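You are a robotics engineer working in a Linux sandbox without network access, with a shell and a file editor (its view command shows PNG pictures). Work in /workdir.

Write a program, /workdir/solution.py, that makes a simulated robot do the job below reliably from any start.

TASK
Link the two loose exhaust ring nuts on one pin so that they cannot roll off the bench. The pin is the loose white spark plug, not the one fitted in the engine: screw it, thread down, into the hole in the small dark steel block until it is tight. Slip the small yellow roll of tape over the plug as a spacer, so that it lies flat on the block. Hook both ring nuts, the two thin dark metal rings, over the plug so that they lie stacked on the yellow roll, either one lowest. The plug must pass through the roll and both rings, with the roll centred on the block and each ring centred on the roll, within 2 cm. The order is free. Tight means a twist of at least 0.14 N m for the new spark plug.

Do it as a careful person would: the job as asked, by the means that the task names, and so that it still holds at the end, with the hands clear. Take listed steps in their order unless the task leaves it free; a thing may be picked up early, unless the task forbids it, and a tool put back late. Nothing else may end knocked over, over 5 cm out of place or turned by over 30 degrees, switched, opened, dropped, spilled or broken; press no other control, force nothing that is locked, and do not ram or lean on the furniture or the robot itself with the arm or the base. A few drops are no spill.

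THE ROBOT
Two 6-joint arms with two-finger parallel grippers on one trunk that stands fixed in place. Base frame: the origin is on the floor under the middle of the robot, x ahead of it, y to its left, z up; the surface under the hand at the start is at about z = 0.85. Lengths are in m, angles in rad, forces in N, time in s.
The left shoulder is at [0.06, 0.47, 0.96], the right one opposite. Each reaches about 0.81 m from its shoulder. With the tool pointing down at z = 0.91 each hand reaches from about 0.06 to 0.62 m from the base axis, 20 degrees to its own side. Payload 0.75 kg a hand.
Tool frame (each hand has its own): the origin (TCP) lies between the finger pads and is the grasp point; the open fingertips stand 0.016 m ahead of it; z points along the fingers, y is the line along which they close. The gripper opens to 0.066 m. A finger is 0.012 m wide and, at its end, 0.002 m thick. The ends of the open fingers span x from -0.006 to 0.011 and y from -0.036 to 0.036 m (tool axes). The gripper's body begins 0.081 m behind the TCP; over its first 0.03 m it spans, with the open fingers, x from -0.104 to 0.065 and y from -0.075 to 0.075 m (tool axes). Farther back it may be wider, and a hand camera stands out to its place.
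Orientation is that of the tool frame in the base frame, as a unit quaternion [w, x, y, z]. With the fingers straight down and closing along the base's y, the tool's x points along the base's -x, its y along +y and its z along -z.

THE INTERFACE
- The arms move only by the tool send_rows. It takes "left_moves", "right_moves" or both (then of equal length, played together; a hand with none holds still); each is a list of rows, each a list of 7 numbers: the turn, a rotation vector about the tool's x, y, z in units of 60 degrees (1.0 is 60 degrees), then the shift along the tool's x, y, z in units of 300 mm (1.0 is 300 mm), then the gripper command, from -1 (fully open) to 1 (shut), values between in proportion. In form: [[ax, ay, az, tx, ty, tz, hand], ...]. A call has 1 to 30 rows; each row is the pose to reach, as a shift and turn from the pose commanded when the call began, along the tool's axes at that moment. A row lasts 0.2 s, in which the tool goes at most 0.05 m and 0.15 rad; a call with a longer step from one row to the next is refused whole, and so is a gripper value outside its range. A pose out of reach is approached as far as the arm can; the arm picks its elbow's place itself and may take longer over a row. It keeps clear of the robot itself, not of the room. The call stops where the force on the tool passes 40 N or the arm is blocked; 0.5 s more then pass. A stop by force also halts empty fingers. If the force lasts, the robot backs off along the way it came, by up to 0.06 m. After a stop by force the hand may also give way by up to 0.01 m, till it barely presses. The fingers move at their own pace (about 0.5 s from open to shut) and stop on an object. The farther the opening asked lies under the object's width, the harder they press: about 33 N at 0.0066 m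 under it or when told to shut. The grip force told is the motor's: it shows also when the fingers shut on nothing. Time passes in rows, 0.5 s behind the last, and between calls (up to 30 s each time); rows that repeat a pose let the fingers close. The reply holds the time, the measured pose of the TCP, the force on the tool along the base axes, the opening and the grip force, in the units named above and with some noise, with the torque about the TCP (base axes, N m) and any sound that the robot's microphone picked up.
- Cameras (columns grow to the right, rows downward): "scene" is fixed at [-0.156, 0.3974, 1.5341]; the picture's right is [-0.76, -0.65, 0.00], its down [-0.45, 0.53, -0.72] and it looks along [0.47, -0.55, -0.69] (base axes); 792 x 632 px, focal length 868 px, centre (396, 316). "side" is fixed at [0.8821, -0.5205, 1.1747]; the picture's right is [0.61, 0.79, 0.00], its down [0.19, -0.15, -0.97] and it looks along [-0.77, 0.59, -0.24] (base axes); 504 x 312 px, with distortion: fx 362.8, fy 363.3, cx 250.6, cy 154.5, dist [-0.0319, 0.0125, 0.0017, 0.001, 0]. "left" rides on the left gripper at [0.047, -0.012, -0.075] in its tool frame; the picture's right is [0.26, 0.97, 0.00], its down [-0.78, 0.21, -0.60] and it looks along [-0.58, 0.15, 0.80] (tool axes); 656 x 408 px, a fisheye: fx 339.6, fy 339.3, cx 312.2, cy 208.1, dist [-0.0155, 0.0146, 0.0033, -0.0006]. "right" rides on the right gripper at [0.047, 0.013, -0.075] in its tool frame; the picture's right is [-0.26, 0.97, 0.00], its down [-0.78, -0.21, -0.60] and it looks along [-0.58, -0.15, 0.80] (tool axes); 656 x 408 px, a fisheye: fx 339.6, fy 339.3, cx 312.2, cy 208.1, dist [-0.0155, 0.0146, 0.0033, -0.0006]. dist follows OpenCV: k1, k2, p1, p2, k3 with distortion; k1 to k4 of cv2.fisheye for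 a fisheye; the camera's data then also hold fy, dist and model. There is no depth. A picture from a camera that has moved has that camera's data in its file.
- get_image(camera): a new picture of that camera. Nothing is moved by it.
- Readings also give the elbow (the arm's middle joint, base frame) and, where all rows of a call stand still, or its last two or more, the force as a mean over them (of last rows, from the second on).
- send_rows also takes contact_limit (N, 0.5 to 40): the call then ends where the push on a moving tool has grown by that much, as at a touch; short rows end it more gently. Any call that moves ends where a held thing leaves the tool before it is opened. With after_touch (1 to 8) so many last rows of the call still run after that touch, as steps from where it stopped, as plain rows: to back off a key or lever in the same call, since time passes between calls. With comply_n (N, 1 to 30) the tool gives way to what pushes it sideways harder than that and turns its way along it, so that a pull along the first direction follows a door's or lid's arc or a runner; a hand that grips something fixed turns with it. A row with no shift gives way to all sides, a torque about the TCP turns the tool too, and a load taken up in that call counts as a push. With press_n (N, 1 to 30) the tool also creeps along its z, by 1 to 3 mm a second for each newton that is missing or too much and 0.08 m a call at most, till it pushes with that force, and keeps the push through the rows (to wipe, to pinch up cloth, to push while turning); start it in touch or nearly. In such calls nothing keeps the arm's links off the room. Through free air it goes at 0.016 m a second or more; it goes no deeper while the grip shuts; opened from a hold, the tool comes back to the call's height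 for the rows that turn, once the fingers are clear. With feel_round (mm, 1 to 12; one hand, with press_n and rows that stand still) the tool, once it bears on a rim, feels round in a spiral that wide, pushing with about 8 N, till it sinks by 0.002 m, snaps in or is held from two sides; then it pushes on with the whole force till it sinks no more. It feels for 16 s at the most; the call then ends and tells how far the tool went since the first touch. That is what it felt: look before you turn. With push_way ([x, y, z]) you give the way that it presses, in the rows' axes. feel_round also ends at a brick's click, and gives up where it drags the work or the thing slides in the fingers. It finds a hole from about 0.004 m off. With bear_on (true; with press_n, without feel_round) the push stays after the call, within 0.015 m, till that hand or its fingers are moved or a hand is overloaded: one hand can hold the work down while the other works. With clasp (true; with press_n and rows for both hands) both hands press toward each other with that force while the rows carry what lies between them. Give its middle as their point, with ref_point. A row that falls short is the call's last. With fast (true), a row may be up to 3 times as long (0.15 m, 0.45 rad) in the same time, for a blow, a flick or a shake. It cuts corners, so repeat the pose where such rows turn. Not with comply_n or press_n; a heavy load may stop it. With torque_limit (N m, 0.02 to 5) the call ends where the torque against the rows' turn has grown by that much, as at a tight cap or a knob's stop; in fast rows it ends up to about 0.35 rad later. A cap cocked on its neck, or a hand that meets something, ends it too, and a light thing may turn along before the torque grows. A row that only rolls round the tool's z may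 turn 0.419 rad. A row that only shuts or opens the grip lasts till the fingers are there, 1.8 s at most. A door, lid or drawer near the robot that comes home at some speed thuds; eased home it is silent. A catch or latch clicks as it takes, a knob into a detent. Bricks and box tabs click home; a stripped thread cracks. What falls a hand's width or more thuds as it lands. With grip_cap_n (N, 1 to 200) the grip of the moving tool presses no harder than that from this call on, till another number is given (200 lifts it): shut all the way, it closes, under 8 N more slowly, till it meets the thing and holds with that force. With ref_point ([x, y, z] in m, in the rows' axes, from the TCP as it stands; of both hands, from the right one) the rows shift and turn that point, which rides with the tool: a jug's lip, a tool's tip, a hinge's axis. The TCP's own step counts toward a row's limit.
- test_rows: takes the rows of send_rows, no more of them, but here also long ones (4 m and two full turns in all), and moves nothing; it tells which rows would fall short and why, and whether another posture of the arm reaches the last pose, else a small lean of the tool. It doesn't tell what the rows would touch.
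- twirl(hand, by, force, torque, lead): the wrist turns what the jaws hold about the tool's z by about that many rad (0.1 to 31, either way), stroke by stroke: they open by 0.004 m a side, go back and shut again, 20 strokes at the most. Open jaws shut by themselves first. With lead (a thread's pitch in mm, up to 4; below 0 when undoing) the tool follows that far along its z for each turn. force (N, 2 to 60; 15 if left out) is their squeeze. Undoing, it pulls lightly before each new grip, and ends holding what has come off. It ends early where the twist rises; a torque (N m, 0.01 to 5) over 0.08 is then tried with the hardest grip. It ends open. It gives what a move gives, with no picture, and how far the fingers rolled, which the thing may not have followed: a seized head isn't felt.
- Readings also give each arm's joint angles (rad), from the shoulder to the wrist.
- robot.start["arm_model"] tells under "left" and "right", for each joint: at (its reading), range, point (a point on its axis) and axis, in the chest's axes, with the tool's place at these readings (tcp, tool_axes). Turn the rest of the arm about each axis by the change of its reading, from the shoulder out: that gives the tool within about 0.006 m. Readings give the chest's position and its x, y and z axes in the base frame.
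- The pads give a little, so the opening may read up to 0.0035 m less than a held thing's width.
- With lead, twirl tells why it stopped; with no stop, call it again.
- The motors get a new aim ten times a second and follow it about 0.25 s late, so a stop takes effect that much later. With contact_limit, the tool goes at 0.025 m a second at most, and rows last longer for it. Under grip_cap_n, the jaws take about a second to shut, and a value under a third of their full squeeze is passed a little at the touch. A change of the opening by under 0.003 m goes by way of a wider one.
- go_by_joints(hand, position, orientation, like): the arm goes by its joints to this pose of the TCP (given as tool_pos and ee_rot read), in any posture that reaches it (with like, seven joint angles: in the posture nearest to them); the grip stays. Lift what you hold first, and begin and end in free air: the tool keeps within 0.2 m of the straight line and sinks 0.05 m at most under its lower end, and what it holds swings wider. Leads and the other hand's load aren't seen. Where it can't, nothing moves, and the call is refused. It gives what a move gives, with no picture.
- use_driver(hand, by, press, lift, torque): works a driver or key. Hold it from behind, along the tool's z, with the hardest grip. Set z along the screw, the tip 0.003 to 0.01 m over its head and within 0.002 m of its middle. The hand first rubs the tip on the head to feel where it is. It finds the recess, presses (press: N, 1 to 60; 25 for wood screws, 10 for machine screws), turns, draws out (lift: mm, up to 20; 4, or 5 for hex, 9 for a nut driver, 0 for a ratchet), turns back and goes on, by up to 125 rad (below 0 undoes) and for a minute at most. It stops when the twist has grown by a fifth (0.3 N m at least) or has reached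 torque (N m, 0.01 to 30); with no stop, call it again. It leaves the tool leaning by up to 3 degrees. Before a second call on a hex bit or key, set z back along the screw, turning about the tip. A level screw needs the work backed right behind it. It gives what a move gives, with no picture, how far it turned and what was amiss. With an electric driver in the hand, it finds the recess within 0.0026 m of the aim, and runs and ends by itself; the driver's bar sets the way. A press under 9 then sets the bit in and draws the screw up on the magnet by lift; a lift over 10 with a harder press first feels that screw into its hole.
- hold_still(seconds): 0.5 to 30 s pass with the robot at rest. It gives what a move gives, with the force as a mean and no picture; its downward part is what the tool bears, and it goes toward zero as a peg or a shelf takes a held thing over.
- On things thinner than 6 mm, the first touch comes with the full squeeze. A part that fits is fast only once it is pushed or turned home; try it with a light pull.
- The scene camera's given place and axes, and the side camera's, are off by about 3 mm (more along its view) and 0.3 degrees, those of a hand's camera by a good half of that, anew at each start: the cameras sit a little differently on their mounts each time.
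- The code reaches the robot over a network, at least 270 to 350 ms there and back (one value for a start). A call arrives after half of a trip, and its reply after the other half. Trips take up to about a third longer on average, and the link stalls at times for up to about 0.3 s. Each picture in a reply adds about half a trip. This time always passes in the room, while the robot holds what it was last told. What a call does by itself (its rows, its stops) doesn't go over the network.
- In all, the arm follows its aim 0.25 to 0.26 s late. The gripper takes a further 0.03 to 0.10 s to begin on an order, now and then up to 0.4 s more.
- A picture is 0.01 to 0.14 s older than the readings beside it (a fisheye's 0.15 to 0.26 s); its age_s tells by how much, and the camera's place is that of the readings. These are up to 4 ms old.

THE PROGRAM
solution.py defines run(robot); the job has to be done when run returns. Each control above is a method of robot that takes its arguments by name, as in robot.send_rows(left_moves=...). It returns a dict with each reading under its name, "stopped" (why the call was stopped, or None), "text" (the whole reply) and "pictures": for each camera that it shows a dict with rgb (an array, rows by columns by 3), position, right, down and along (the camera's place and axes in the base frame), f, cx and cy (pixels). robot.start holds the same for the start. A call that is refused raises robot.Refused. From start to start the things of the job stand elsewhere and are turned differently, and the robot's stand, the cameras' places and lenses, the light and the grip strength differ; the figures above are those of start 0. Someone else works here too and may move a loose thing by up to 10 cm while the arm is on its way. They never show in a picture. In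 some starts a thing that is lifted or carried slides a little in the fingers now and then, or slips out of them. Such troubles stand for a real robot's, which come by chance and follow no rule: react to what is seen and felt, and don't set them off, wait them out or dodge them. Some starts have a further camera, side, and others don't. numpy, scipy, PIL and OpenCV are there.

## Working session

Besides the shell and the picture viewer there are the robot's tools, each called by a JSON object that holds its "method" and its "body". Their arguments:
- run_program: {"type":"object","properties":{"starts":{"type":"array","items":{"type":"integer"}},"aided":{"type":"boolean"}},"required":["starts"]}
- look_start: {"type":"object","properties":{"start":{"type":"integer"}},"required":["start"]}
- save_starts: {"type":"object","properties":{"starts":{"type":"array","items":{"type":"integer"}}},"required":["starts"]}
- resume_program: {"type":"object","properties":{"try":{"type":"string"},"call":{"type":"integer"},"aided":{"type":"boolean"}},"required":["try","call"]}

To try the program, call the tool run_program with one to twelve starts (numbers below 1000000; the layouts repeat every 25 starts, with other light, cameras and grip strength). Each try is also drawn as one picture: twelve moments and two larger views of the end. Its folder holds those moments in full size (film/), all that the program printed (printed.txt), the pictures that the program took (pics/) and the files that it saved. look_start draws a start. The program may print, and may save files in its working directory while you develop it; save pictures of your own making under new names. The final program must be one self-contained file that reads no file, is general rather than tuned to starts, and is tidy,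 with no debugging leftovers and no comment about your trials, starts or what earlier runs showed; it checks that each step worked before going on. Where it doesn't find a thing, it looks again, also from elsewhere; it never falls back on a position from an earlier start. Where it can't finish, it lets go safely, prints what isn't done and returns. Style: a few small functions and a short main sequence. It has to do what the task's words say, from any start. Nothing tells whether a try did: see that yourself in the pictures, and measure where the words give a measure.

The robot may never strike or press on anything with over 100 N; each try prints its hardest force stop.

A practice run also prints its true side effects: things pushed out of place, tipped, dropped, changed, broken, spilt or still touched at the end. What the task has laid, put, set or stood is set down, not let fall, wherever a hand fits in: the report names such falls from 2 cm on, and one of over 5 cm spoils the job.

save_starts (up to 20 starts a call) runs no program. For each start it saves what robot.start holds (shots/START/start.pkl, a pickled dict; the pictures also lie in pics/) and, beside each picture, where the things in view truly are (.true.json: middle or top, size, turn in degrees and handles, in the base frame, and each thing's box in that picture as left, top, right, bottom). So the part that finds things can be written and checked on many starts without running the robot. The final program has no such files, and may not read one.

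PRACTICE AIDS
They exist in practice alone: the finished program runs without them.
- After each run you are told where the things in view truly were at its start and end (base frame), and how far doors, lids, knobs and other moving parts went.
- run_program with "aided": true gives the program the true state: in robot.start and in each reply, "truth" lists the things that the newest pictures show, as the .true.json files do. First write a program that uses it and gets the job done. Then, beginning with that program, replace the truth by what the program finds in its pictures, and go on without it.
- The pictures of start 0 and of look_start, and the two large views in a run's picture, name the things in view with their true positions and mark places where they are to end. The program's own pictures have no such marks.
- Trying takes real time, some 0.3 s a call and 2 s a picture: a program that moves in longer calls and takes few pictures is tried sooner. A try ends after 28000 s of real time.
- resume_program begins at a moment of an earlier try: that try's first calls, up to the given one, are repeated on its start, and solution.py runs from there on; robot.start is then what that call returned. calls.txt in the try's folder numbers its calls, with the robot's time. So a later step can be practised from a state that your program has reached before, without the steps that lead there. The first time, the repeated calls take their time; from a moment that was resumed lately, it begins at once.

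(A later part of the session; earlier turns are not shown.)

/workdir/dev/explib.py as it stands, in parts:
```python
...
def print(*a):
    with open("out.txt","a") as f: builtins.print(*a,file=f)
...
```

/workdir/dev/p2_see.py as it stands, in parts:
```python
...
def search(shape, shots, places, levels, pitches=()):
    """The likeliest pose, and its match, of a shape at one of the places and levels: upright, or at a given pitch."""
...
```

View /workdir/dev/c120.png

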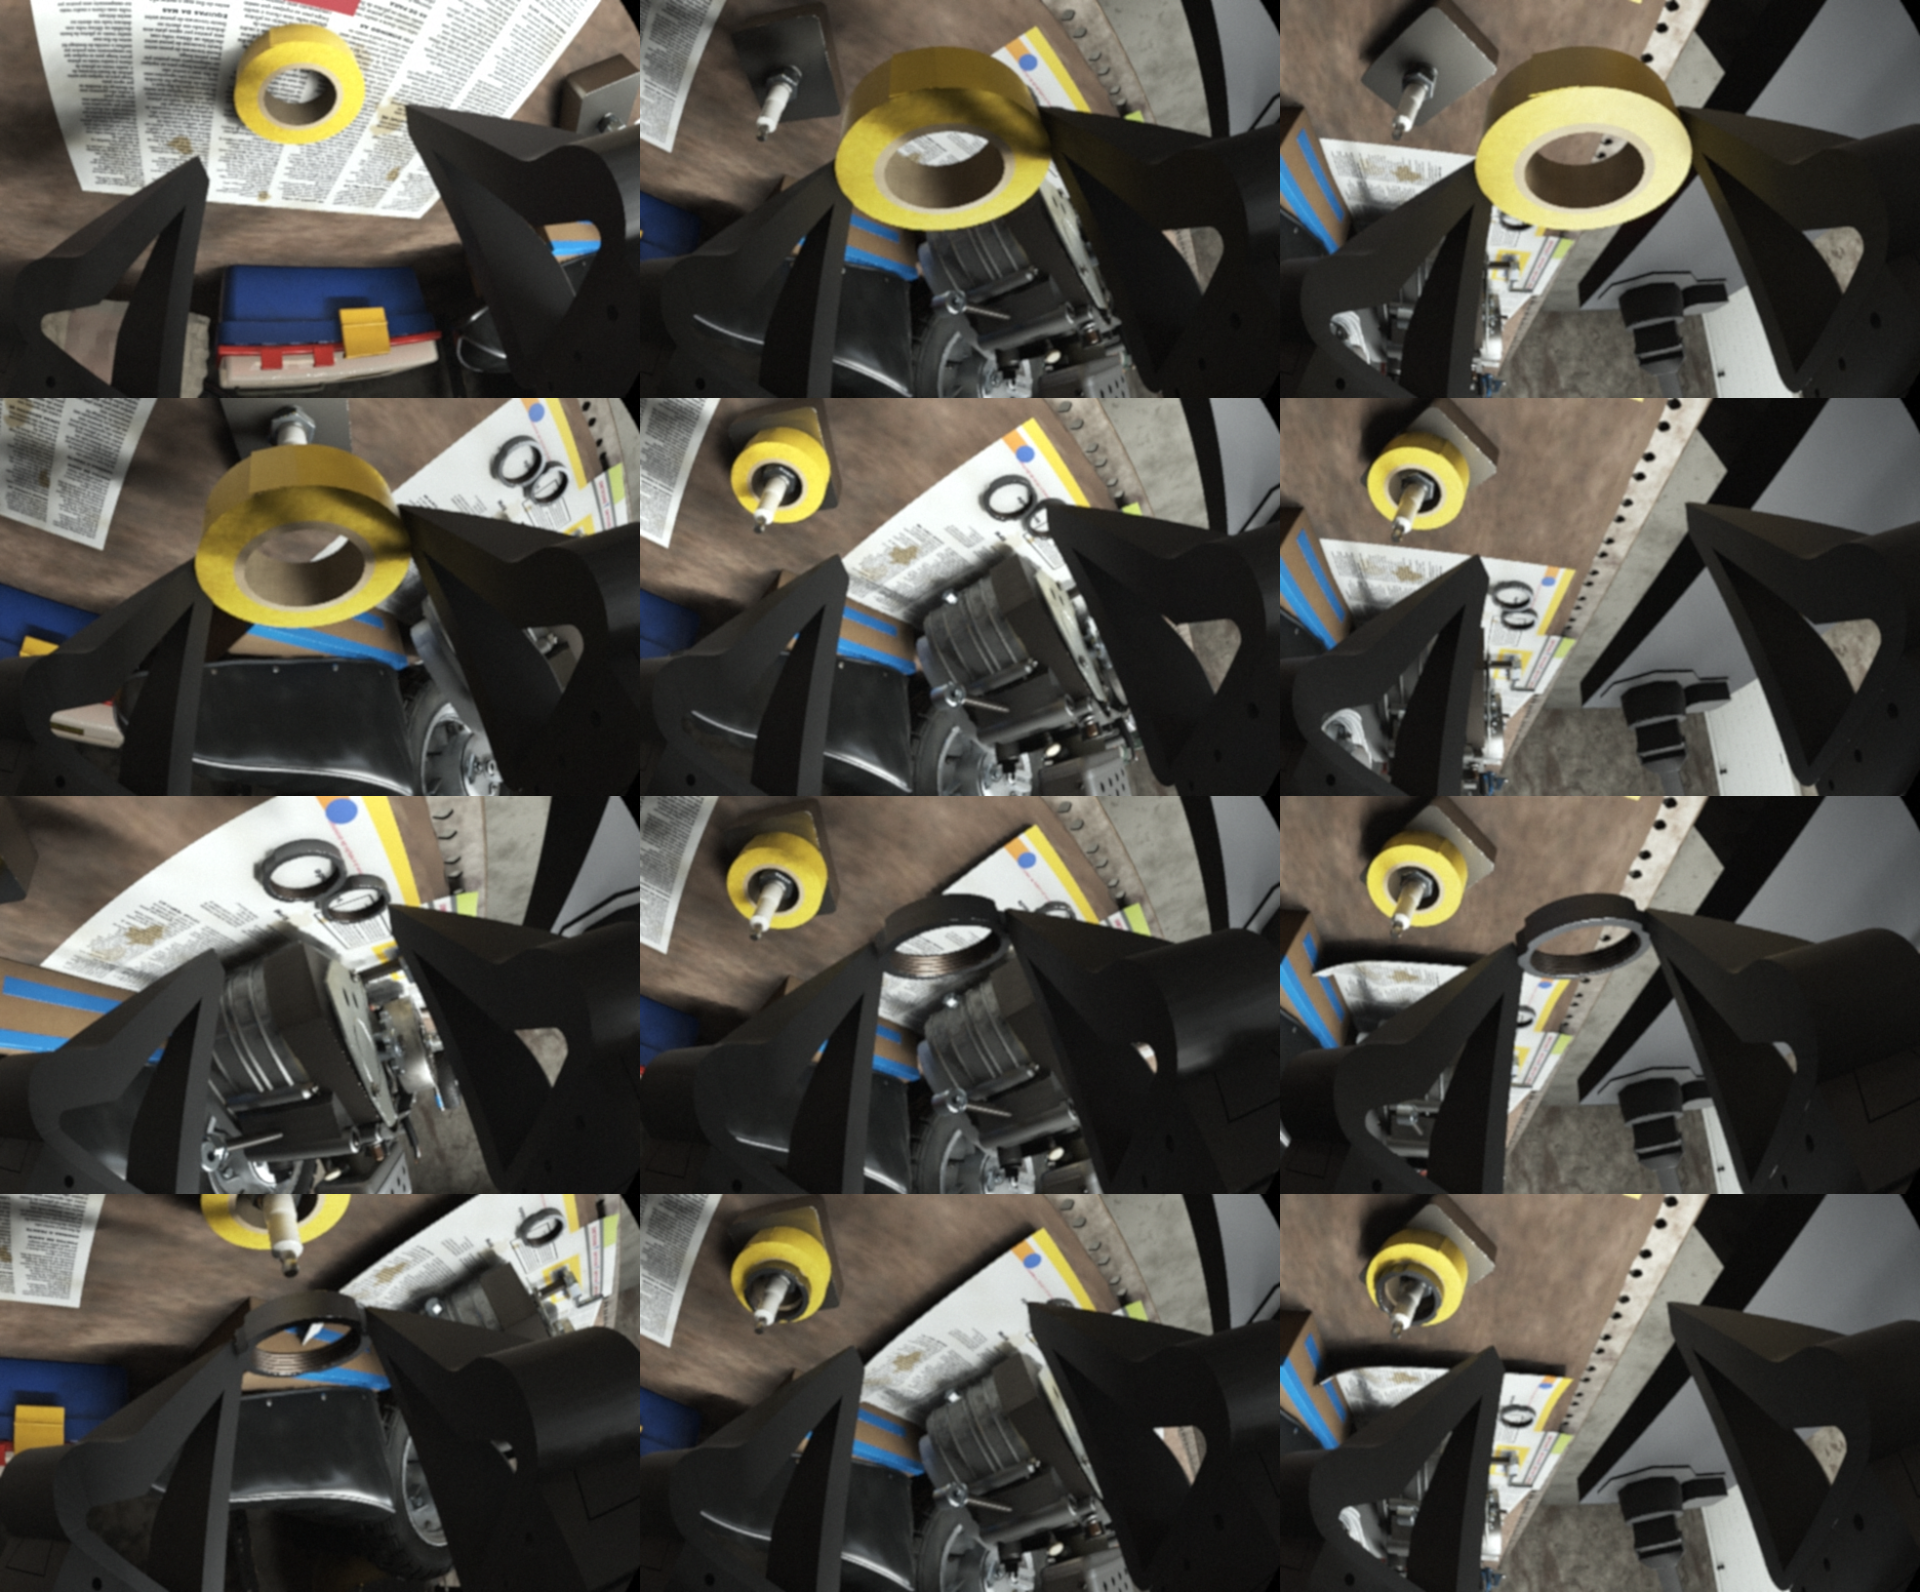

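View /workdir/dev/c111.png

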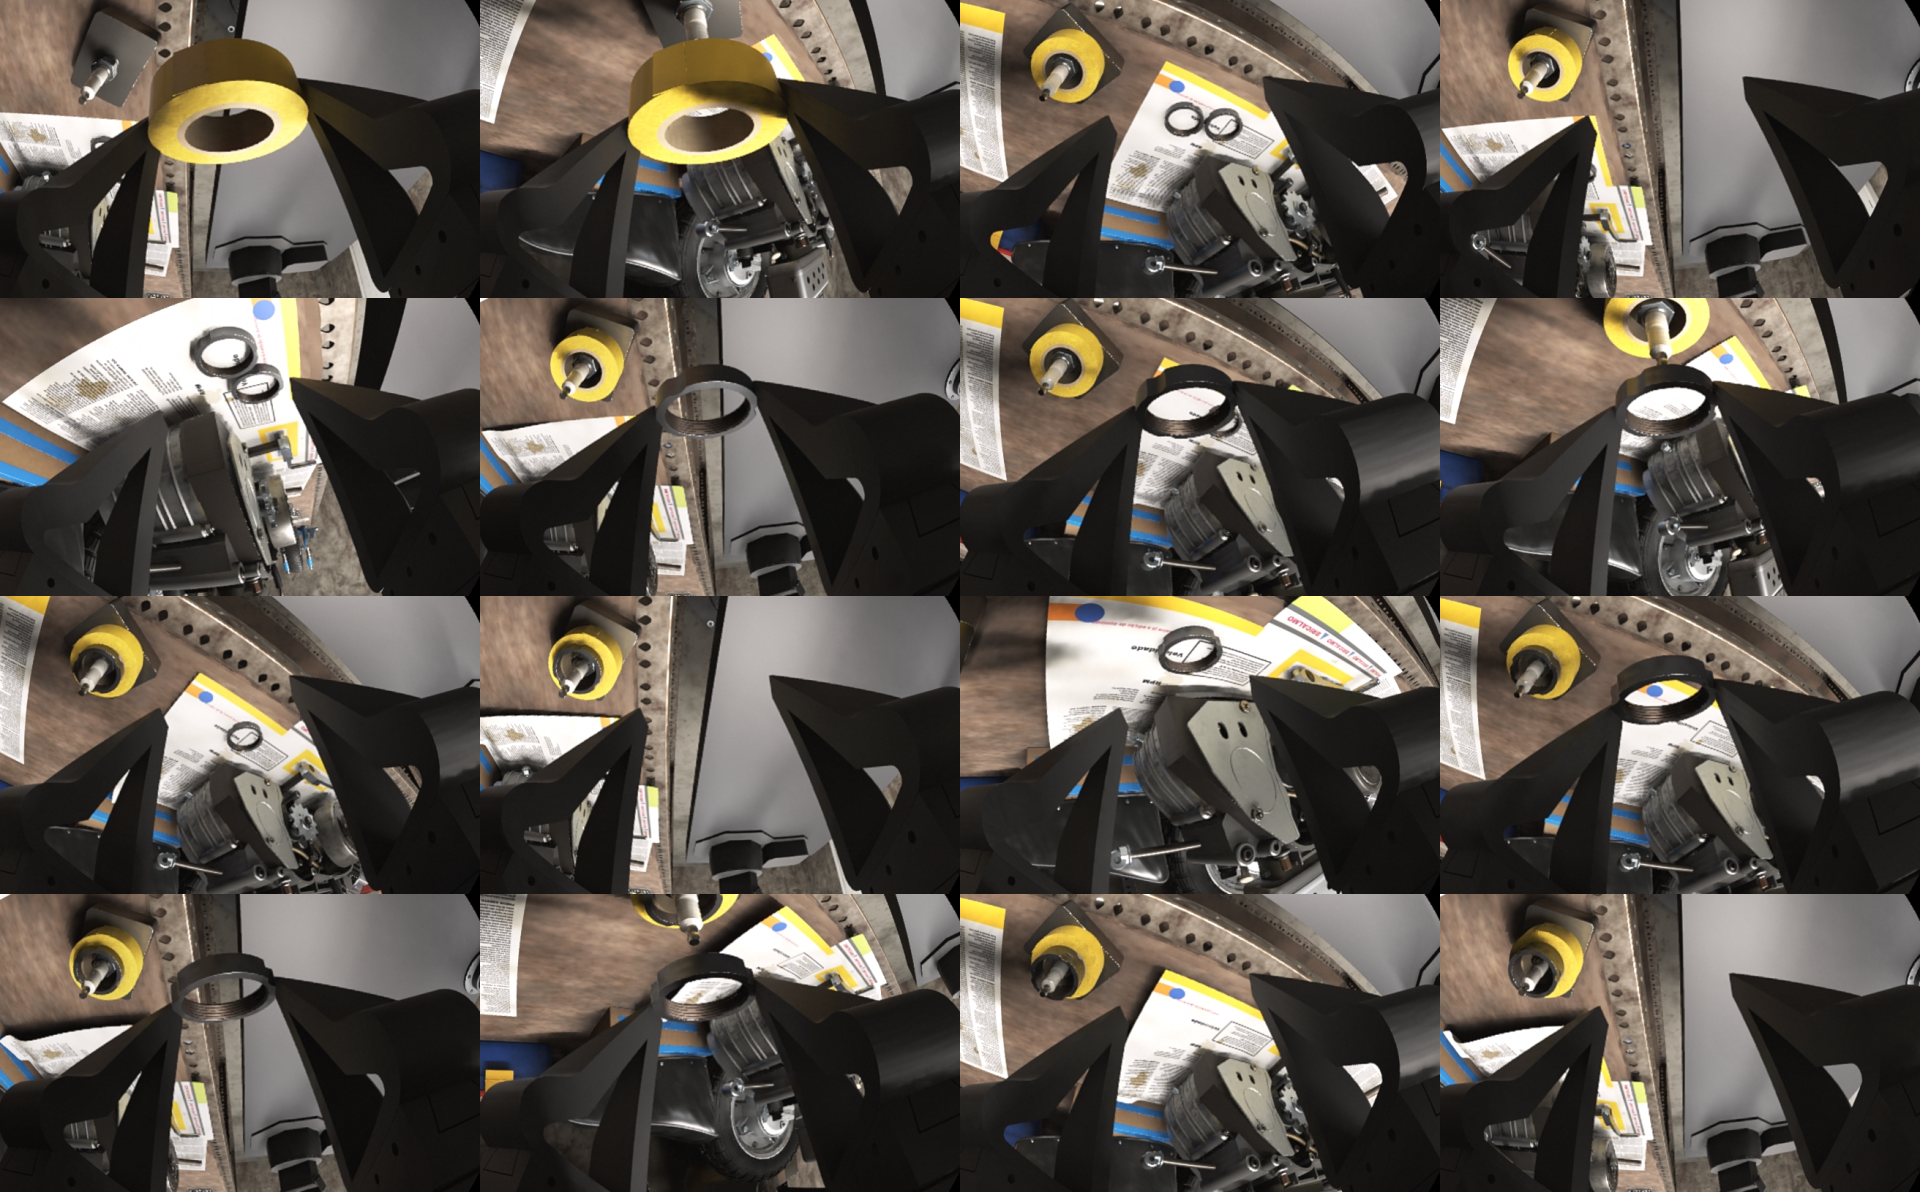

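{"method": "run_program", "body": {"starts": [119,121,124], "aided": true}}

```text
start 119: the program ran to its end; ended at 674 s after 292 calls; force stops 0; side effects: none; picture: runs/028_start119/film.png
truly, at the start (base frame, m): spark plug stand middle [0.442, -0.034, 0.861], turned -11.0 degrees; insulating tape middle [0.62, -0.18, 0.86], turned -21.0 degrees; exhaust ring nut middle [0.378, 0.097, 0.855], turned 167.0 degrees; exhaust ring nut middle [0.366, 0.14, 0.855], turned 142.0 degrees; drive sprocket middle [0.389, 0.257, 0.929], turned to 0.0 degrees (shut 0.0, open 360.0); air box cover middle [0.447, 0.288, 1.079], turned -91.0 degrees; new spark plug middle [0.39, -0.15, 0.887], turned -90.0 degrees; oil filler cap middle [0.506, 0.228, 1.029], turned -90.0 degrees; gear lever middle [0.366, 0.275, 0.865], turned to -0.0 degrees (shut 0.0, open 24.0); yellow-edged page middle [0.457, 0.189, 0.85], its own corners [[0.34, 0.341, 0.85], [0.324, 0.052, 0.85], [0.573, 0.037, 0.85], [0.59, 0.327, 0.85]], 100% lying open; moped engine middle [0.475, 0.32, 0.953], turned -90.0 degrees; flywheel middle [0.391, 0.369, 0.924], turned to 0.4 degrees (shut 0.0, open 360.0); advert page middle [0.437, 0.29, 0.85], its own corners [[0.296, 0.408, 0.85], [0.289, 0.183, 0.853], [0.578, 0.173, 0.85], [0.586, 0.397, 0.85]], 100% lying open; sale page middle [0.474, -0.265, 0.85], its own corners [[0.326, -0.118, 0.85], [0.322, -0.407, 0.854], [0.621, -0.413, 0.85], [0.626, -0.123, 0.85]], 100% lying open; black saddle middle [0.657, 0.055, 0.986], turned -90.0 degrees; taped carton middle [0.638, 0.085, 0.881], turned -90.0 degrees
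truly, at the end (base frame, m): spark plug stand middle [0.441, -0.031, 0.861], turned -113.0 degrees; insulating tape middle [0.44, -0.03, 0.881], turned 33.0 degrees; exhaust ring nut middle [0.442, -0.031, 0.895], turned 155.0 degrees; exhaust ring nut middle [0.44, -0.032, 0.904], turned 175.0 degrees; air box cover middle [0.447, 0.288, 1.079], turned -91.0 degrees; black air filter middle [0.446, 0.287, 1.068], turned -91.0 degrees; flywheel middle [0.391, 0.369, 0.924], turned to 0.4 degrees (shut 0.0, open 360.0); drive sprocket middle [0.389, 0.257, 0.929], turned to 0.0 degrees (shut 0.0, open 360.0); gear lever middle [0.366, 0.275, 0.865], turned to -0.0 degrees (shut 0.0, open 24.0); moped engine middle [0.475, 0.32, 0.953], turned -90.0 degrees; oil filler cap middle [0.506, 0.228, 1.029], turned -90.0 degrees; sale page middle [0.474, -0.265, 0.85], its own corners [[0.326, -0.118, 0.85], [0.322, -0.407, 0.854], [0.621, -0.413, 0.85], [0.626, -0.123, 0.85]], 100% lying open; advert page middle [0.437, 0.29, 0.85], its own corners [[0.296, 0.408, 0.85], [0.289, 0.183, 0.853], [0.578, 0.173, 0.85], [0.586, 0.397, 0.85]], 100% lying open; rusty footrest bar middle [0.432, 0.527, 0.859], turned -90.0 degrees
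truly, parts that move: drive sprocket turns from 0 (shut) to 360 (open) degrees: 0 at the start, 0 to 0 on the way, 0 at the end; gear lever turns from 0 (shut) to 24 (open) degrees: -0 at the start, -0 to -0 on the way, -0 at the end; flywheel turns from 0 (shut) to 360 (open) degrees: 0.4 at the start, 0.4 to 0.4 on the way, 0.4 at the end; brake arm turns from 0 (shut) to 25 (open) degrees: -0 at the start, -0 to -0 on the way, -0 at the end; left red clip turns from 0 (shut) to 80 (open) degrees: -0 at the start, -0 to -0 on the way, -0 at the end; right red clip turns from 0 (shut) to 80 (open) degrees: -0 at the start, -0 to -0 on the way, -0 at the end; yellow latch turns from 0 (shut) to 80 (open) degrees: -0 at the start, -0 to -0 on the way, -0 at the end; tool box lid turns from 0 (shut) to 100 (open) degrees: -0 at the start, -0 to -0 on the way, -0 at the end
Done.

start 121: the program ran to its end; ended at 726 s after 293 calls; force stops 0; side effects: none; picture: runs/028_start121/film.png
truly, at the start (base frame, m): spark plug stand middle [0.423, 0.024, 0.861], turned -110.0 degrees; insulating tape middle [0.659, -0.111, 0.86], turned -110.0 degrees; exhaust ring nut middle [0.402, 0.121, 0.855], turned -9.0 degrees; exhaust ring nut middle [0.416, 0.19, 0.855], turned 142.0 degrees; drive sprocket middle [0.439, 0.307, 0.929], turned to 0.0 degrees (shut 0.0, open 360.0); black air filter middle [0.496, 0.337, 1.068], turned -91.0 degrees; new spark plug middle [0.44, -0.1, 0.887], turned -90.0 degrees; air box cover middle [0.497, 0.338, 1.079], turned -91.0 degrees; oil filler cap middle [0.556, 0.278, 1.029], turned -90.0 degrees; gear lever middle [0.416, 0.325, 0.865], turned to -0.0 degrees (shut 0.0, open 24.0); yellow-edged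 page middle [0.507, 0.239, 0.85], its own corners [[0.39, 0.391, 0.85], [0.374, 0.101, 0.85], [0.623, 0.087, 0.85], [0.64, 0.377, 0.85]], 100% lying open; flywheel middle [0.441, 0.419, 0.924], turned to 0.4 degrees (shut 0.0, open 360.0); moped engine middle [0.525, 0.37, 0.953], turned -90.0 degrees; advert page middle [0.487, 0.34, 0.85], its own corners [[0.346, 0.458, 0.85], [0.339, 0.233, 0.853], [0.628, 0.223, 0.85], [0.636, 0.447, 0.85]], 100% lying open; sale page middle [0.524, -0.215, 0.85], its own corners [[0.376, -0.068, 0.85], [0.372, -0.357, 0.854], [0.671, -0.363, 0.85], [0.676, -0.073, 0.85]], 100% lying open; black saddle middle [0.711, 0.105, 0.986], turned -91.0 degrees
truly, at the end (base frame, m): spark plug stand middle [0.418, 0.025, 0.861], turned -125.0 degrees; insulating tape middle [0.418, 0.026, 0.881], turned -66.0 degrees; exhaust ring nut middle [0.416, 0.025, 0.895], turned -36.0 degrees; exhaust ring nut middle [0.417, 0.023, 0.904], turned 53.0 degrees; air box cover middle [0.497, 0.338, 1.079], turned -91.0 degrees; black air filter middle [0.496, 0.337, 1.068], turned -91.0 degrees; drive sprocket middle [0.439, 0.307, 0.929], turned to 0.0 degrees (shut 0.0, open 360.0); flywheel middle [0.441, 0.419, 0.924], turned to 0.4 degrees (shut 0.0, open 360.0); gear lever middle [0.416, 0.325, 0.865], turned to -0.0 degrees (shut 0.0, open 24.0); oil filler cap middle [0.556, 0.278, 1.029], turned -90.0 degrees; moped engine middle [0.525, 0.37, 0.953], turned -90.0 degrees
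truly, parts that move: drive sprocket turns from 0 (shut) to 360 (open) degrees: 0 at the start, 0 to 0 on the way, 0 at the end; gear lever turns from 0 (shut) to 24 (open) degrees: -0 at the start, -0 to -0 on the way, -0 at the end; flywheel turns from 0 (shut) to 360 (open) degrees: 0.4 at the start, 0.4 to 0.4 on the way, 0.4 at the end; brake arm turns from 0 (shut) to 25 (open) degrees: -0 at the start, -0 to -0 on the way, -0 at the end; right red clip turns from 0 (shut) to 80 (open) degrees: -0 at the start, -0 to -0 on the way, -0 at the end; left red clip turns from 0 (shut) to 80 (open) degrees: -0 at the start, -0 to -0 on the way, -0 at the end; yellow latch turns from 0 (shut) to 80 (open) degrees: -0 at the start, -0 to -0 on the way, -0 at the end; tool box lid turns from 0 (shut) to 100 (open) degrees: -0 at the start, -0 to -0 on the way, -0 at the end
Done.

start 124: the program ran to its end; ended at 589 s after 286 calls; force stops 0; side effects: none; picture: runs/028_start124/film.png
truly, at the start (base frame, m): spark plug stand middle [0.436, -0.062, 0.861], turned -143.0 degrees; insulating tape middle [0.614, -0.242, 0.86], turned 167.0 degrees; exhaust ring nut middle [0.395, 0.069, 0.855], turned -160.0 degrees; exhaust ring nut middle [0.416, 0.14, 0.855], turned 142.0 degrees; new spark plug middle [0.44, -0.15, 0.887], turned -90.0 degrees; drive sprocket middle [0.439, 0.257, 0.929], turned to 0.0 degrees (shut 0.0, open 360.0); black air filter middle [0.496, 0.287, 1.068], turned -91.0 degrees; air box cover middle [0.497, 0.288, 1.079], turned -91.0 degrees; oil filler cap middle [0.556, 0.228, 1.029], turned -90.0 degrees; gear lever middle [0.416, 0.275, 0.865], turned to -0.0 degrees (shut 0.0, open 24.0); yellow-edged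 page middle [0.507, 0.189, 0.85], its own corners [[0.39, 0.341, 0.85], [0.374, 0.052, 0.85], [0.623, 0.037, 0.85], [0.64, 0.327, 0.85]], 100% lying open; sale page middle [0.524, -0.265, 0.85], its own corners [[0.376, -0.118, 0.85], [0.372, -0.407, 0.854], [0.671, -0.413, 0.85], [0.676, -0.123, 0.85]], 100% lying open; flywheel middle [0.441, 0.369, 0.924], turned to 0.4 degrees (shut 0.0, open 360.0); advert page middle [0.487, 0.29, 0.85], its own corners [[0.346, 0.408, 0.85], [0.339, 0.183, 0.853], [0.628, 0.173, 0.85], [0.636, 0.397, 0.85]], 100% lying open; moped engine middle [0.525, 0.32, 0.953], turned -90.0 degrees; black saddle middle [0.715, 0.055, 0.986], turned -91.0 degrees
truly, at the end (base frame, m): spark plug stand middle [0.433, -0.063, 0.861], turned -147.0 degrees; insulating tape middle [0.433, -0.064, 0.881], turned -118.0 degrees; exhaust ring nut middle [0.433, -0.065, 0.895], turned -149.0 degrees; exhaust ring nut middle [0.433, -0.066, 0.904], turned 172.0 degrees; air box cover middle [0.497, 0.288, 1.079], turned -91.0 degrees; black air filter middle [0.496, 0.287, 1.068], turned -91.0 degrees; flywheel middle [0.441, 0.369, 0.924], turned to 0.4 degrees (shut 0.0, open 360.0); drive sprocket middle [0.439, 0.257, 0.929], turned to 0.0 degrees (shut 0.0, open 360.0); gear lever middle [0.416, 0.275, 0.865], turned to -0.0 degrees (shut 0.0, open 24.0); moped engine middle [0.525, 0.32, 0.953], turned -90.0 degrees; oil filler cap middle [0.556, 0.228, 1.029], turned -90.0 degrees; sale page middle [0.524, -0.265, 0.85], its own corners [[0.376, -0.118, 0.85], [0.372, -0.407, 0.854], [0.671, -0.413, 0.85], [0.676, -0.123, 0.85]], 100% lying open
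truly, parts that move: drive sprocket turns from 0 (shut) to 360 (open) degrees: 0 at the start, 0 to 0 on the way, 0 at the end; gear lever turns from 0 (shut) to 24 (open) degrees: -0 at the start, -0 to -0 on the way, -0 at the end; flywheel turns from 0 (shut) to 360 (open) degrees: 0.4 at the start, 0.4 to 0.4 on the way, 0.4 at the end; brake arm turns from 0 (shut) to 25 (open) degrees: -0 at the start, -0 to -0 on the way, -0 at the end; left red clip turns from 0 (shut) to 80 (open) degrees: -0 at the start, -0 to -0 on the way, -0 at the end; yellow latch turns from 0 (shut) to 80 (open) degrees: -0 at the start, -0 to -0 on the way, -0 at the end; right red clip turns from 0 (shut) to 80 (open) degrees: -0 at the start, -0 to -0 on the way, -0 at the end; tool box lid turns from 0 (shut) to 100 (open) degrees: -0 at the start, -0 to -0 on the way, -0 at the end
Done.
```

```bash
cd /workdir; cp dev/final_v26.py solution.py; for s in 119 121 124; do echo == $s; grep "stroke t\|pivot\|seat\|SETBACK" runs/028_start$s/out.txt | sed 's/  */ /g' | tail -$([ $s = 119 ] && echo 48 || echo 22) | cut -c1-120; done
```

```text
== 119
 stroke t 397.0 z 3.8 -0.09 0.019 [ 0. -3.1 -1.7] [-11.3, -22.2, 12.6]
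 pivot [-0.5 -0.1] [-0.6 3.7 -0. ] [([0.44, -0.036, 0.861], -11.0)]
 stroke t 407.9 z 3.3 -0.07 0.019 [ 0.4 -3.4 -1.2] [-12.0, -22.4, 13.5]
 pivot [0.4 0. ] [-0.1 3.8 -0. ] [([0.441, -0.035, 0.861], -11.0)]
 stroke t 418.8 z 2.9 -0.01 0.019 [ 0.4 -2.9 -0.3] [-11.8, -21.6, 12.9]
 pivot [0.2 0.2] [-0.4 3.8 -0. ] [([0.441, -0.035, 0.861], -11.0)]
 stroke t 429.7 z 2.5 -0.03 0.019 [ 0.3 -2.8 -2.1] [-12.1, -23.2, 13.4]
 pivot [-0.4 -0.1] [-0.6 3.5 -0. ] [([0.44, -0.035, 0.861], -11.0)]
 stroke t 440.6 z 2.1 -0.01 0.019 [ 0.2 -2.2 -1.4] [-12.7, -23.7, 13.0]
 pivot [0.3 0.3] [-0.3 3.7 -0. ] [([0.441, -0.035, 0.861], -11.0)]
 stroke t 451.3 z 1.7 -0.04 0.019 [ 0. -3.1 -1.1] [-11.4, -22.2, 13.6]
 pivot [-0.3 0.4] [-0.6 3.4 -0. ] [([0.44, -0.035, 0.861], -11.0)]
 stroke t 459.1 z 1.3 -0.26 0.019 [-0.1 -0.8 -0.2] [19.3, 16.3, 8.4]
 stroke t 460.5 z 1.3 -0.20 0.019 [-0.1 -1.2 -0.3] [18.5, 16.1, 7.5]
 stroke t 461.7 z 1.3 -0.15 0.019 [-0.1 -1.3 -0.2] [17.1, 15.5, 7.2]
 stroke t 462.9 z 1.3 -0.14 0.019 [ 0. -1.9 -0.4] [15.2, 16.8, 6.8]
 stroke t 464.1 z 1.3 -0.13 0.019 [-0.2 -2.4 -0.4] [-10.4, -16.8, 12.2]
 stroke t 465.4 z 1.3 -0.15 0.019 [-0.4 -2.8 -0.8] [-11.5, -17.2, 14.0]
 stroke t 466.6 z 1.3 -0.06 0.019 [-0.3 -3. -1. ] [-11.1, -19.4, 14.0]
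 stroke t 467.8 z 1.3 0.05 0.019 [-0.2 -3.2 -1.1] [-9.8, -20.9, 12.1]
 pivot [-0.1 -0.1] [-0.3 3. -0. ] [([0.44, -0.036, 0.861], -12.0)]
 stroke t 475.9 z 0.8 -0.23 0.019 [ 0.4 -0.5 0. ] [17.9, 15.8, 7.5]
 stroke t 477.1 z 0.8 -0.22 0.019 [ 0.3 -1.6 -0.1] [17.5, 16.7, 6.4]
 stroke t 478.4 z 0.8 -0.12 0.019 [ 0.3 -2.1 -0.2] [16.4, 15.4, 6.8]
 stroke t 479.7 z 0.8 -0.21 0.019 [ 0.3 -2.6 -0.3] [12.0, 13.3, 5.9]
 stroke t 480.9 z 0.8 -0.15 0.019 [-0.3 -3.3 -0.7] [-11.5, -19.5, 12.1]
 stroke t 482.1 z 0.8 -0.13 0.019 [-0.3 -3.9 -1.2] [-10.5, -20.2, 13.4]
 stroke t 483.4 z 0.8 -0.07 0.019 [ 0. -4.2 -1.5] [-9.8, -21.1, 13.7]
 stroke t 484.7 z 0.8 -0.01 0.019 [ 0.4 -3.8 -1.9] [-11.5, -21.8, 12.4]
 pivot [-0.7 -0.7] [-0.2 3.1 -0. ] [([0.44, -0.036, 0.861], -13.0)]
 stroke t 492.8 z 0.4 -0.22 0.019 [ 0.1 -0.7 -0.1] [17.1, 16.6, 8.1]
 stroke t 494.0 z 0.4 -0.15 0.019 [ 0. -1.1 -0.3] [16.7, 15.9, 7.6]
 stroke t 495.2 z 0.4 -0.22 0.019 [-0.1 -1.6 -0.5] [16.9, 16.2, 6.9]
 stroke t 496.4 z 0.4 -0.14 0.019 [-0.2 -2.3 -0.9] [14.5, 14.9, 7.6]
 stroke t 497.6 z 0.4 -0.14 0.019 [-0.8 -2.9 -1.2] [-11.7, -17.1, 13.3]
 stroke t 498.9 z 0.4 -0.15 0.019 [-1. -3.4 -1.5] [-12.4, -18.9, 13.2]
 stroke t 500.1 z 0.4 0.07 0.019 [-0.8 -3.3 -1.8] [-10.4, -19.5, 12.4]
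 stroke t 501.3 z 0.4 0.19 0.019 [-0.3 -1.9 -2.5] [-9.6, -19.6, 11.4]
 pivot [0.7 0.4] [ 0.5 3.8 -0. ] [([0.441, -0.034, 0.861], -17.0)]
 stroke t 509.3 z 0.0 0.07 0.0192 [-0.5 -1.6 -0.4] [17.3, 14.4, 8.4]
 stroke t 510.5 z 0.0 0.08 0.0192 [-1. -2.6 -0.7] [14.9, 11.8, 8.6]
 stroke t 511.8 z 0.0 0.08 0.0195 [-1.4 -2.8 -1.1] [13.3, 12.6, 7.9]
 stroke t 513.0 z 0.0 0.06 0.0196 [-2.1 -2.2 -1.3] [11.6, 12.2, 8.0]
 stroke t 514.2 z 0.0 0.10 0.0198 [-2. -1.3 -2.3] [-10.7, -16.4, 12.0]
 stroke t 515.4 z 0.0 0.13 0.0204 [-2.1 -0.3 -3.6] [-7.9, -13.6, 11.2]
 stroke t 516.6 z 0.0 0.05 0.0206 [-2.7 0.5 -4.5] [-7.2, -14.8, 9.4]
 stroke t 517.9 z 0.0 0.19 0.0209 [-3.6 1.3 -5.3] [-8.6, -16.2, 10.6]
 seat -0.5
== 121
 stroke t 493.1 z 1.3 -0.05 0.0188 [-4.1 -0.7 -0.9] [-19.4, 14.4, 12.6]
 pivot [-0.2 0.1] [ 4.3 0.7 -0. ] [([0.419, 0.022, 0.861], -117.0)]
 stroke t 501.2 z 0.8 -0.10 0.0188 [-1.2 0.2 -0.3] [9.6, -15.4, 9.0]
 stroke t 502.5 z 0.8 -0.07 0.0188 [-2.2 0.2 -0.7] [10.3, -15.3, 9.3]
 stroke t 503.8 z 0.8 -0.13 0.0188 [-2.8 0.2 -0.9] [10.3, -16.1, 9.5]
 stroke t 505.1 z 0.8 -0.15 0.0188 [-3.3 0.2 -1.2] [9.9, -14.3, 8.9]
 stroke t 506.6 z 0.8 -0.10 0.0188 [-3.7 0.3 -1.6] [-14.3, 13.4, 14.0]
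 stroke t 508.0 z 0.8 -0.04 0.0188 [-4.1 -0.1 -1.8] [-14.5, 11.6, 15.1]
 stroke t 509.3 z 0.8 -0.06 0.0188 [-4.6 0.1 -2.2] [-16.9, 13.3, 12.8]
 stroke t 510.6 z 0.8 -0.04 0.0188 [-4.6 -0.6 -2.4] [-18.2, 14.0, 13.7]
 pivot [-0.9 0.4] [ 4.6 0.6 -0. ] [([0.419, 0.022, 0.861], -117.0)]
 stroke t 519.0 z 0.4 -0.11 0.0188 [-0.9 0.3 -0.2] [10.9, -17.0, 8.6]
 stroke t 520.4 z 0.4 -0.07 0.0188 [-1.6 -0.1 -0.4] [9.6, -15.6, 9.7]
 stroke t 521.8 z 0.4 -0.12 0.0188 [-2.2 -0.2 -0.4] [10.2, -15.6, 8.7]
 stroke t 523.3 z 0.4 -0.15 0.0188 [-2.9 -0.2 -0.3] [10.1, -16.3, 8.2]
 stroke t 525.0 z 0.4 -0.06 0.0188 [-3.1 -0.7 -0.6] [-17.6, 15.3, 13.9]
 stroke t 526.4 z 0.4 -0.12 0.0188 [-3.5 -0.9 -0.7] [-17.9, 14.5, 13.8]
 stroke t 527.7 z 0.4 -0.01 0.0188 [-4.2 -1.4 -0.8] [-18.2, 14.0, 13.6]
 stroke t 529.0 z 0.4 0.12 0.0188 [-3.4 -1.5 -1.2] [-18.0, 13.3, 11.9]
 pivot [ 0.5 -0.7] [ 5.5 0.3 -0. ] [([0.421, 0.022, 0.861], -119.0)]
 stroke t 537.4 z 0.0 0.16 0.0188 [-2.9 2.5 -0.4] [10.4, -18.5, 9.3]
 seat 0.9
== 124
 stroke t 408.1 z 1.3 0.05 0.0188 [ 1.6 -0.8 -0.5] [12.3, 12.0, 22.8]
 stroke t 409.1 z 1.3 0.04 0.0188 [ 1.6 -1. -0.7] [13.8, 14.7, 23.8]
 stroke t 410.1 z 1.3 0.06 0.0188 [ 1.6 -1.1 -0.6] [8.2, 8.3, 22.7]
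 pivot [-0.2 -0.1] [ 0.9 3.3 -0. ] [([0.434, -0.063, 0.861], -143.0)]
 stroke t 418.9 z 0.8 0.03 0.0188 [ 0. -0.2 0.1] [5.0, 4.8, 18.0]
 stroke t 420.1 z 0.8 0.06 0.0188 [ 0.1 -0.1 -0.1] [5.2, 5.6, 19.5]
 stroke t 421.3 z 0.8 0.02 0.0188 [-0.1 -0. -0.2] [5.5, 5.9, 18.1]
 stroke t 422.5 z 0.8 0.03 0.0188 [-0.1 0.1 -0.2] [4.9, 5.1, 18.8]
 stroke t 423.8 z 0.8 0.09 0.0188 [-0.2 0. -0.3] [5.9, 6.1, 19.3]
 stroke t 424.8 z 0.8 0.04 0.0188 [-0.2 0. -0.3] [-3.1, -4.2, 14.4]
 stroke t 425.7 z 0.8 0.07 0.0188 [-0.2 0.1 -0.3] [9.2, 9.1, 19.9]
 stroke t 426.8 z 0.8 0.04 0.0188 [-0.1 0.2 -0.5] [7.1, 5.9, 18.4]
 pivot [-0.4 -0. ] [ 1.1 3.4 -0. ] [([0.434, -0.063, 0.861], -143.0)]
 stroke t 433.1 z 0.4 0.05 0.0188 [-0.1 -0.2 -0. ] [-7.8, -9.2, 11.8]
 stroke t 434.4 z 0.4 0.07 0.0188 [-0.2 -0.1 -0. ] [-5.9, -7.3, 11.7]
 stroke t 435.6 z 0.4 0.04 0.0188 [-0.3 -0.2 -0.1] [-6.1, -7.4, 13.0]
 stroke t 436.8 z 0.4 0.07 0.0188 [-0.4 -0. -0.1] [-7.3, -8.1, 12.8]
 stroke t 438.0 z 0.4 0.01 0.0188 [-0.5 -0.2 -0.2] [17.0, 17.6, 22.7]
 stroke t 439.0 z 0.4 0.12 0.0188 [-0.6 -0. -0.1] [-5.6, -7.3, 12.7]
 stroke t 440.0 z 0.4 0.25 0.0188 [-0.6 0.2 -0.2] [-1.0, -2.9, 14.9]
 stroke t 441.1 z 0.4 0.46 0.0191 [-1.2 0.2 -0.5] [2.2, 0.5, 17.7]
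 seat 1.1
```

```bash
cd /workdir; sed -n 518,583p solution.py; sed -n 838,878p solution.py; sed -n 305,366p dev/p5_do.py
```

```text
# ---------------------------------------------------------------- what the robot knows

class Thing:
    """A loose thing: its shape, the match at which a find is sure, its size, and the pose of its foot, if known.
    The fingers come with the opening and close to the width, hold above the foot and deeper than their tips."""

    def __init__(self, name, shape, sure, radius, height, hold=None, width=None, opening=None, deeper=0):
        self.name, self.shape, self.sure, self.radius, self.height = name, shape, sure, radius, height
        self.hold, self.width, self.opening, self.deeper = hold, width, opening, deeper
        self.R, self.p = np.eye(3), None

    def askew(self):
        """Whether it lies or leans so that the fingers can close on it along one line only."""
        return self.shape is LYING_PLUG or self.R[2, 2] < 0.98


class Job:
    """The arms, the things, the map of the room, and how far the work has got."""

    def __init__(self, robot):
        self.arms = [Arm(robot, "left"), Arm(robot, "right")]
        self.block = Thing("block", HOLE, 0.72, 0.046, 0.022)
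        self.plug = Thing("plug", PLUG, 0.53, 0.012, 0.073, 0.022, 0.020, 0.040, 0.008)
        self.fallen = Thing("fallen plug", LYING_PLUG, 0.58, 0.04, 0.022, 0.003, 0.011, 0.03)
        self.tape = Thing("tape", TAPE, 0.48, 0.031, 0.019, 0.005, 0.060, JAW)
        self.rings = [Thing("ring", RING, 0.55, 0.0215, 0.008, 0.0035, 0.042, 0.055) for _ in range(2)]
        self.things = [self.block, self.plug, self.fallen, self.tape, *self.rings]
        self.room, self.places, self.plug_home = None, None, None
        self.inserted, self.tight, self.stack = False, False, [self.block]
        self.free_twists = [0.1]

    def known(self, but=None):
        return [thing for thing in self.things if thing.p is not None and thing is not but]

    def top(self):
        """The middle of the stack's upper face."""
        return self.block.p + sum(thing.height for thing in self.stack) * UP

    def follow_plug(self):
        height = BENCH
        for thing in self.stack:
            thing.R, thing.p = np.eye(3), np.r_[self.plug.p[:2], height]
            height += thing.height

    def places_off(self, things, margin=None):
        """The open places that are not those of the things; with a margin, those that far from their rims."""
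        places = self.places
        for thing in things:
            places = places[np.linalg.norm(places - thing.p[:2], axis=1) > (thing.radius + margin if margin else 0.025)]
        return places

    def places_round(self, thing, reach, others=()):
        """The open places within reach of a thing, but for those of the others."""
        places = self.places_off([other for other in others if other in self.known(but=thing)])
        return places[np.linalg.norm(places - thing.p[:2], axis=1) < reach]

    def clearing(self):
        """A place with room for the lying plug, near where it stood at first."""
        places = self.places_off(self.known(but=self.fallen), 0.06)
        return np.r_[places[np.linalg.norm(places - self.plug_home, axis=1).argmin()], BENCH]

    def map_room(self, heights):
        """Keep how far each cell of ROOM is from what stands on the bench, leaving out the loose things."""
        cells = np.stack(np.meshgrid(*(edges[1:] - CELL / 2 for edges in ROOM[:2]), indexing="ij"), -1)
        for thing in self.known():
            near = np.linalg.norm(cells - thing.p[:2], axis=-1) < thing.radius + 0.025


def take_stock(job, attempt):
    """Find the things, at each attempt from other places. The first pictures also calibrate and give the map."""
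    shots = survey(job, 0.02 * np.array([np.cos(2 * attempt) - 1, np.sin(2 * attempt), 0]))
    if job.room is not None:
        return spot_things(job, shots)
    calibrate(job.arms, shots)
    heights, seen = height_map([surface_points(shot, shots) for shot in shots])
    job.places = open_places(heights, seen)
    spot_things(job, shots)
    job.map_room(heights)
    job.plug_home = (job.fallen if job.plug.p is None else job.plug).p[:2].copy()


def confirm(job, thing, shots):
    """Find a thing anew in close pictures; tells whether it still is about where it was."""
    pitches = [bearing(thing.R[:, 0])[1]] * int(thing.askew())
    near = fit(thing.shape, shots, thing.R, thing.p, (0.003, 0.003, 0), (0, 0, 0.07 * len(pitches)))
    loose = [hoop for hoop in (job.tape, *job.rings) if hoop not in job.stack]
    far = search(thing.shape, shots, job.places_round(thing, 0.12, loose), [thing.p[2]], pitches)
    moved = far[2] > max(near[2] + 0.1, 0.85 * thing.sure)
    if near[2] < FAINT and not moved:
        raise Setback(f"the {thing.name} is not where it was")
    thing.R, thing.p, _ = far if moved else near
    return not moved


def see_stack(job, arm):
    """Find the plug in the block anew, at a slant from two sides; tells the pictures."""
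    for _ in range(3):
        R, costs = rate(job, arm, job.block.p, lambda R: [viewing_station(R, job, arm)], arm.gap)
        views, shots = safest(sweeps(R, costs, {6: 0, 3: 6}), "look at the block"), []
        for axes in sorted(views, key=lambda axes: -np.trace(axes.T @ arm.pose()[0])):
            travel(job, arm, axes, viewing_station(axes, job, arm))
            shots.append(glance(arm))
        stayed = confirm(job, job.plug, shots)
        job.follow_plug()
        if stayed:
            return shots
    raise Setback("the block keeps moving")
    return np.linalg.solve(np.eye(2) - spin, end - spin @ start)


def stroke(job, arm, path, stepwise):
    """Turn the gripped plug along the path, pressing so that the block stays; tells the twist at each stop."""
    path = path + arm.q - path[0]
    arm.plan(path[:1])
    arm.plan(path[:1], press=PRESS)
    for steps in np.array_split(path[1:], len(path) - 1 if stepwise else 1):
        if abs(arm.gap - job.plug.width) > 0.003:
            raise Setback("the fingers have missed the plug's flats")
        arm.plan(steps, press=PRESS)
        arm.go(free=False)
        axis = arm.pose()[0][:, 2]
        say("   stroke t", arm.reply["t"], "z %.1f" % ((job.plug.p[2] - SEAT) * 1e3), "%.2f" % (arm.reply[arm.side + "_wrist_torque"] @ axis / axis[2]), arm.gap, np.round((arm.pose()[1] - arm.pose(steps[-1])[1]) * 1e3, 1), arm.reply[arm.side + "_wrist_force"])
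        yield arm.reply[arm.side + "_wrist_torque"] @ axis / axis[2]


def turn_until_tight(job, arm, R, span):
    """Stroke after stroke, the last ones in steps, till the twist has twice been TIGHT above its usual."""
    plug, high = job.plug, 0
    for _ in range(round(14 * 2 * np.pi / span)):
        arm.settle(R, grip_place(R, plug, plug.p), 0.002)
        arm.grip(0)
        gripped, homeward = arm.pose(), 2 * (job.block.p - plug.p).clip(-0.006, 0.006) * [1, 1, 0]
        stepwise = high > 0 or plug.p[2] < SEAT + 1.2 * PITCH
        for twist in stroke(job, arm, swing(job, arm, R, span, homeward), stepwise):
            if twist > np.median(job.free_twists) + TIGHT:
                high += 1
            else:
                high = max(0, high - 0.25)
                job.free_twists.append(twist)
            if high > 1:
                return
        say("   pivot", np.round((pivot(gripped, arm.pose()) - plug.p[:2]) * 1e3, 1), np.round(homeward * 1e3, 1), [(t['centre'], t['yaw']) for t in arm.reply.get('truth', []) if t['name'] == 'spark plug stand'])
        plug.p[:2] += 0.5 * (pivot(gripped, arm.pose()) - plug.p[:2])
        plug.p[2] = max(SEAT, plug.p[2] - PITCH * span / (2 * np.pi))
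        path = swing(job, arm, R, span)
        arm.plan([arm.q])
        arm.plan([arm.q], 0.034)
        arm.plan([*path[-2::-1], path[0]])
        arm.go()
    raise Setback("the plug does not get tight")


def screw_plug(job):
    plug = job.plug
    arm = safest(turning_sweeps(job), "turn the plug")[0]
    take_turn(job, arm)
    see_stack(job, arm)
    first, last = safest(((cost, *ends) for cost, own, *ends in turning_sweeps(job) if own is arm), "turn the plug")
    travel(job, arm, first, grip_place(first, plug, plug.p + 0.055 * UP), plug.opening)
    arm.settle(first, grip_place(first, plug, plug.p), step=0.015)
    turn_until_tight(job, arm, first, np.linalg.norm(turn_vector(first @ last.T)))
    truth(arm)
    job.tight = True
    job.follow_plug()
    let_go(arm, plug.opening)
    seat = fit(plug.shape, see_stack(job, arm), plug.R, plug.p, (0.002, 0.002, 0.002))[1]
    say("  seat %.1f" % ((seat[2] - SEAT) * 1e3))
    if seat[2] > SEAT + 0.004:
        job.tight = False
```

```bash
cd /workdir/runs; cat > ../dev/an96.py <<'E'
import sys,re,numpy as np,os
def strokes(d):
    S=[[]]
    for l in open(d+'/out.txt'):
        if 'stroke t' in l:
            m=re.search(r'z (-?[\d.]+) (-?[\d.]+) ',l); S[-1].append((float(m.group(1)),float(m.group(2))))
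        elif ('pivot' in l or 'SETBACK' in l) and S[-1]: S.append([])
    return [s for s in S if s]
for d in sys.argv[1:]:
    if not os.path.exists(d+'/out.txt'): continue
    S=strokes(d)
    one=[s[0][1] for s in S[:-1] if len(s)==1]
    if not S: continue
    print(d,'ends %.2f+-%.2f'%(np.median(one or [9]),np.std(one or [9])))
    for s in [s for s in S if len(s)>1 or s is S[-1]][-6:]: print('    z%.1f'%s[0][0],' '.join('%3d'%round(100*x[1]) for x in s))
E
python3 ../dev/an96.py 021_start69 021_start71 022_* 023_* 024_* | paste - - | expand -t 52 | head -0; python3 ../dev/an96.py 021_start69 023_start5[48] 023_start6[036] 024_start58 024_start6[68] 024_start72
echo; for d in 026_* 027_*; do awk -v d=$d '{dt=$2-p; p=$2; if($4=="get_image"){ if(n>30) printf "%s: %s\n", d, s; n=0; s=""; k=0; next} n++; if(dt<2.2) k++; else { if(k>2) s=s" "k; k=0}}' $d/calls.txt; done
```

```text
021_start69 ends 0.21+-0.03
    z1.3  11  10   1 -10  11  15  19  18
    z0.8  10   6   1  -5   9  15  22  16
    z0.4   7  12   0  -6  12  15  17  29
    z0.0  31  34  20  23  37  46  48
023_start54 ends 0.05+-0.02
    z12.5   0  -3  -1  -5   4   4   9   7
    z12.1   0  -3   1   1  -1   5   8   3
    z1.3  -1  -1  -2   2   2   3   4   6
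    z0.8   4   4  -3  -1   3   3   4   5
    z0.4  -2   2   6  -6   3   5   2  17
    z0.0  21  16  23  21  30  34
023_start58 ends 0.13+-0.03
    z12.5   5   4  -2  -2   7   5  13  11
    z12.1   6   4   0  -2   4  11  12   8
    z1.3   6   5   2  -3   5   8  10   9
    z0.8   4   3   0  -3   4  12  10   7
    z0.4   4   5   3   2   5  11  19  35
    z0.0  29
023_start60 ends 0.13+-0.03
    z12.5   4   5   2  -1   5  10  12   9
    z12.1   3   6   3  -1   4   2  10  12
    z1.3   4   6   1  -4   6   8   5   8
    z0.8   5   3   1   0   7  10  10  13
    z0.4   5   2   1  -1   3   7   7  21
    z0.0  19  24  24  22  19  35  40
023_start63 ends 0.06+-0.04
    z12.5   3   4  -4   1   7   4   2   4
    z12.1   6   2   5   0   4  10   7   5
    z1.3   5   3   2   4   4   4   3   7
    z0.8   1   6   3   4   3   3   9  13
    z0.4   0  -1   0  -1   2   2  22  35
    z0.0  20  25  20  31
023_start66 ends 0.06+-0.02
    z0.0  13  12  12   9
    z0.0  29  30  35
    z0.0  35  15  13  18  12   9  13  21
    z0.0  23  17  27  15  10  12  27  26
    z0.0  45  30  12  32  26  34  26  22
    z0.0  48
024_start58 ends -0.02+-0.03
    z1.3  -7  -1  -9  -9  -8  -7   2  -6
    z0.8 -11 -12  -9 -12 -11  -7  -1  -3
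    z0.4 -12 -17  -8 -11  -8 -12  -2   1
    z0.0 -13   0  11  14  16
024_start66 ends 0.00+-0.04
    z0.6   3  -5  -1   3
    z0.4  -4  -2   0  -3
    z0.1   6   1   4   5
    z0.0   2  -2  -2  -5
    z0.0   1  -8  -4  13
    z0.0  10  20  23
024_start68 ends -0.02+-0.03
    z1.3  -7  -7 -10  -7  -5  -3  -4   4
    z0.8 -11  -7  -9 -12  -4   0  -5   0
    z0.4  -6  -8 -12  -6  -5  -6  -2  -3
    z0.0  -2  10  14  16
024_start72 ends 0.00+-0.02
    z1.3   0  -1  -1   0  -2   1  -1   4
    z0.8  -1   3  -3   2  -3   0   1  -1
    z0.4   2  -3  -3   3  -1  -1  -1  15
    z0.0  20  21

026_start100:  9 5 5 5 5 5 5 8
026_start101:  5 3 3 9 9 9 7
026_start102:  5 3 3 9 9 9 6
026_start103:  4 9 9 9 7
026_start104:  9 9 9 5
026_start105:  4 3 9 9 10 7
026_start106:  7 3 5 9 9 12
026_start107:  3 3 9 9 9 8
026_start108:  4 9 9 12
026_start109:  3 3 3 11 9 11 8
026_start110:  6 9 9 9 5
026_start111:  5 3 3 9 9 9 6
027_start112:  3 3 9 9 12
027_start113:  9 9 9 5
027_start114:  3 3 10 11 12
027_start115:  3 9 9 12
027_start116:  5 6 3 3
027_start116:  4 5 5 5 5 5 5 5 5 5 5 5 5 7
027_start117:  4 3 9 9 9 6
027_start118:  3 9 9 9 6
027_start119:  3 9 9 9 10
027_start120:  3 7 9 9 6
027_start121:  5 3 5 5 5 5 5 5 5 5
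027_start122:  3 4 9 10 9 6
027_start123:  3 3 3 6 3 9 9 9 6
```

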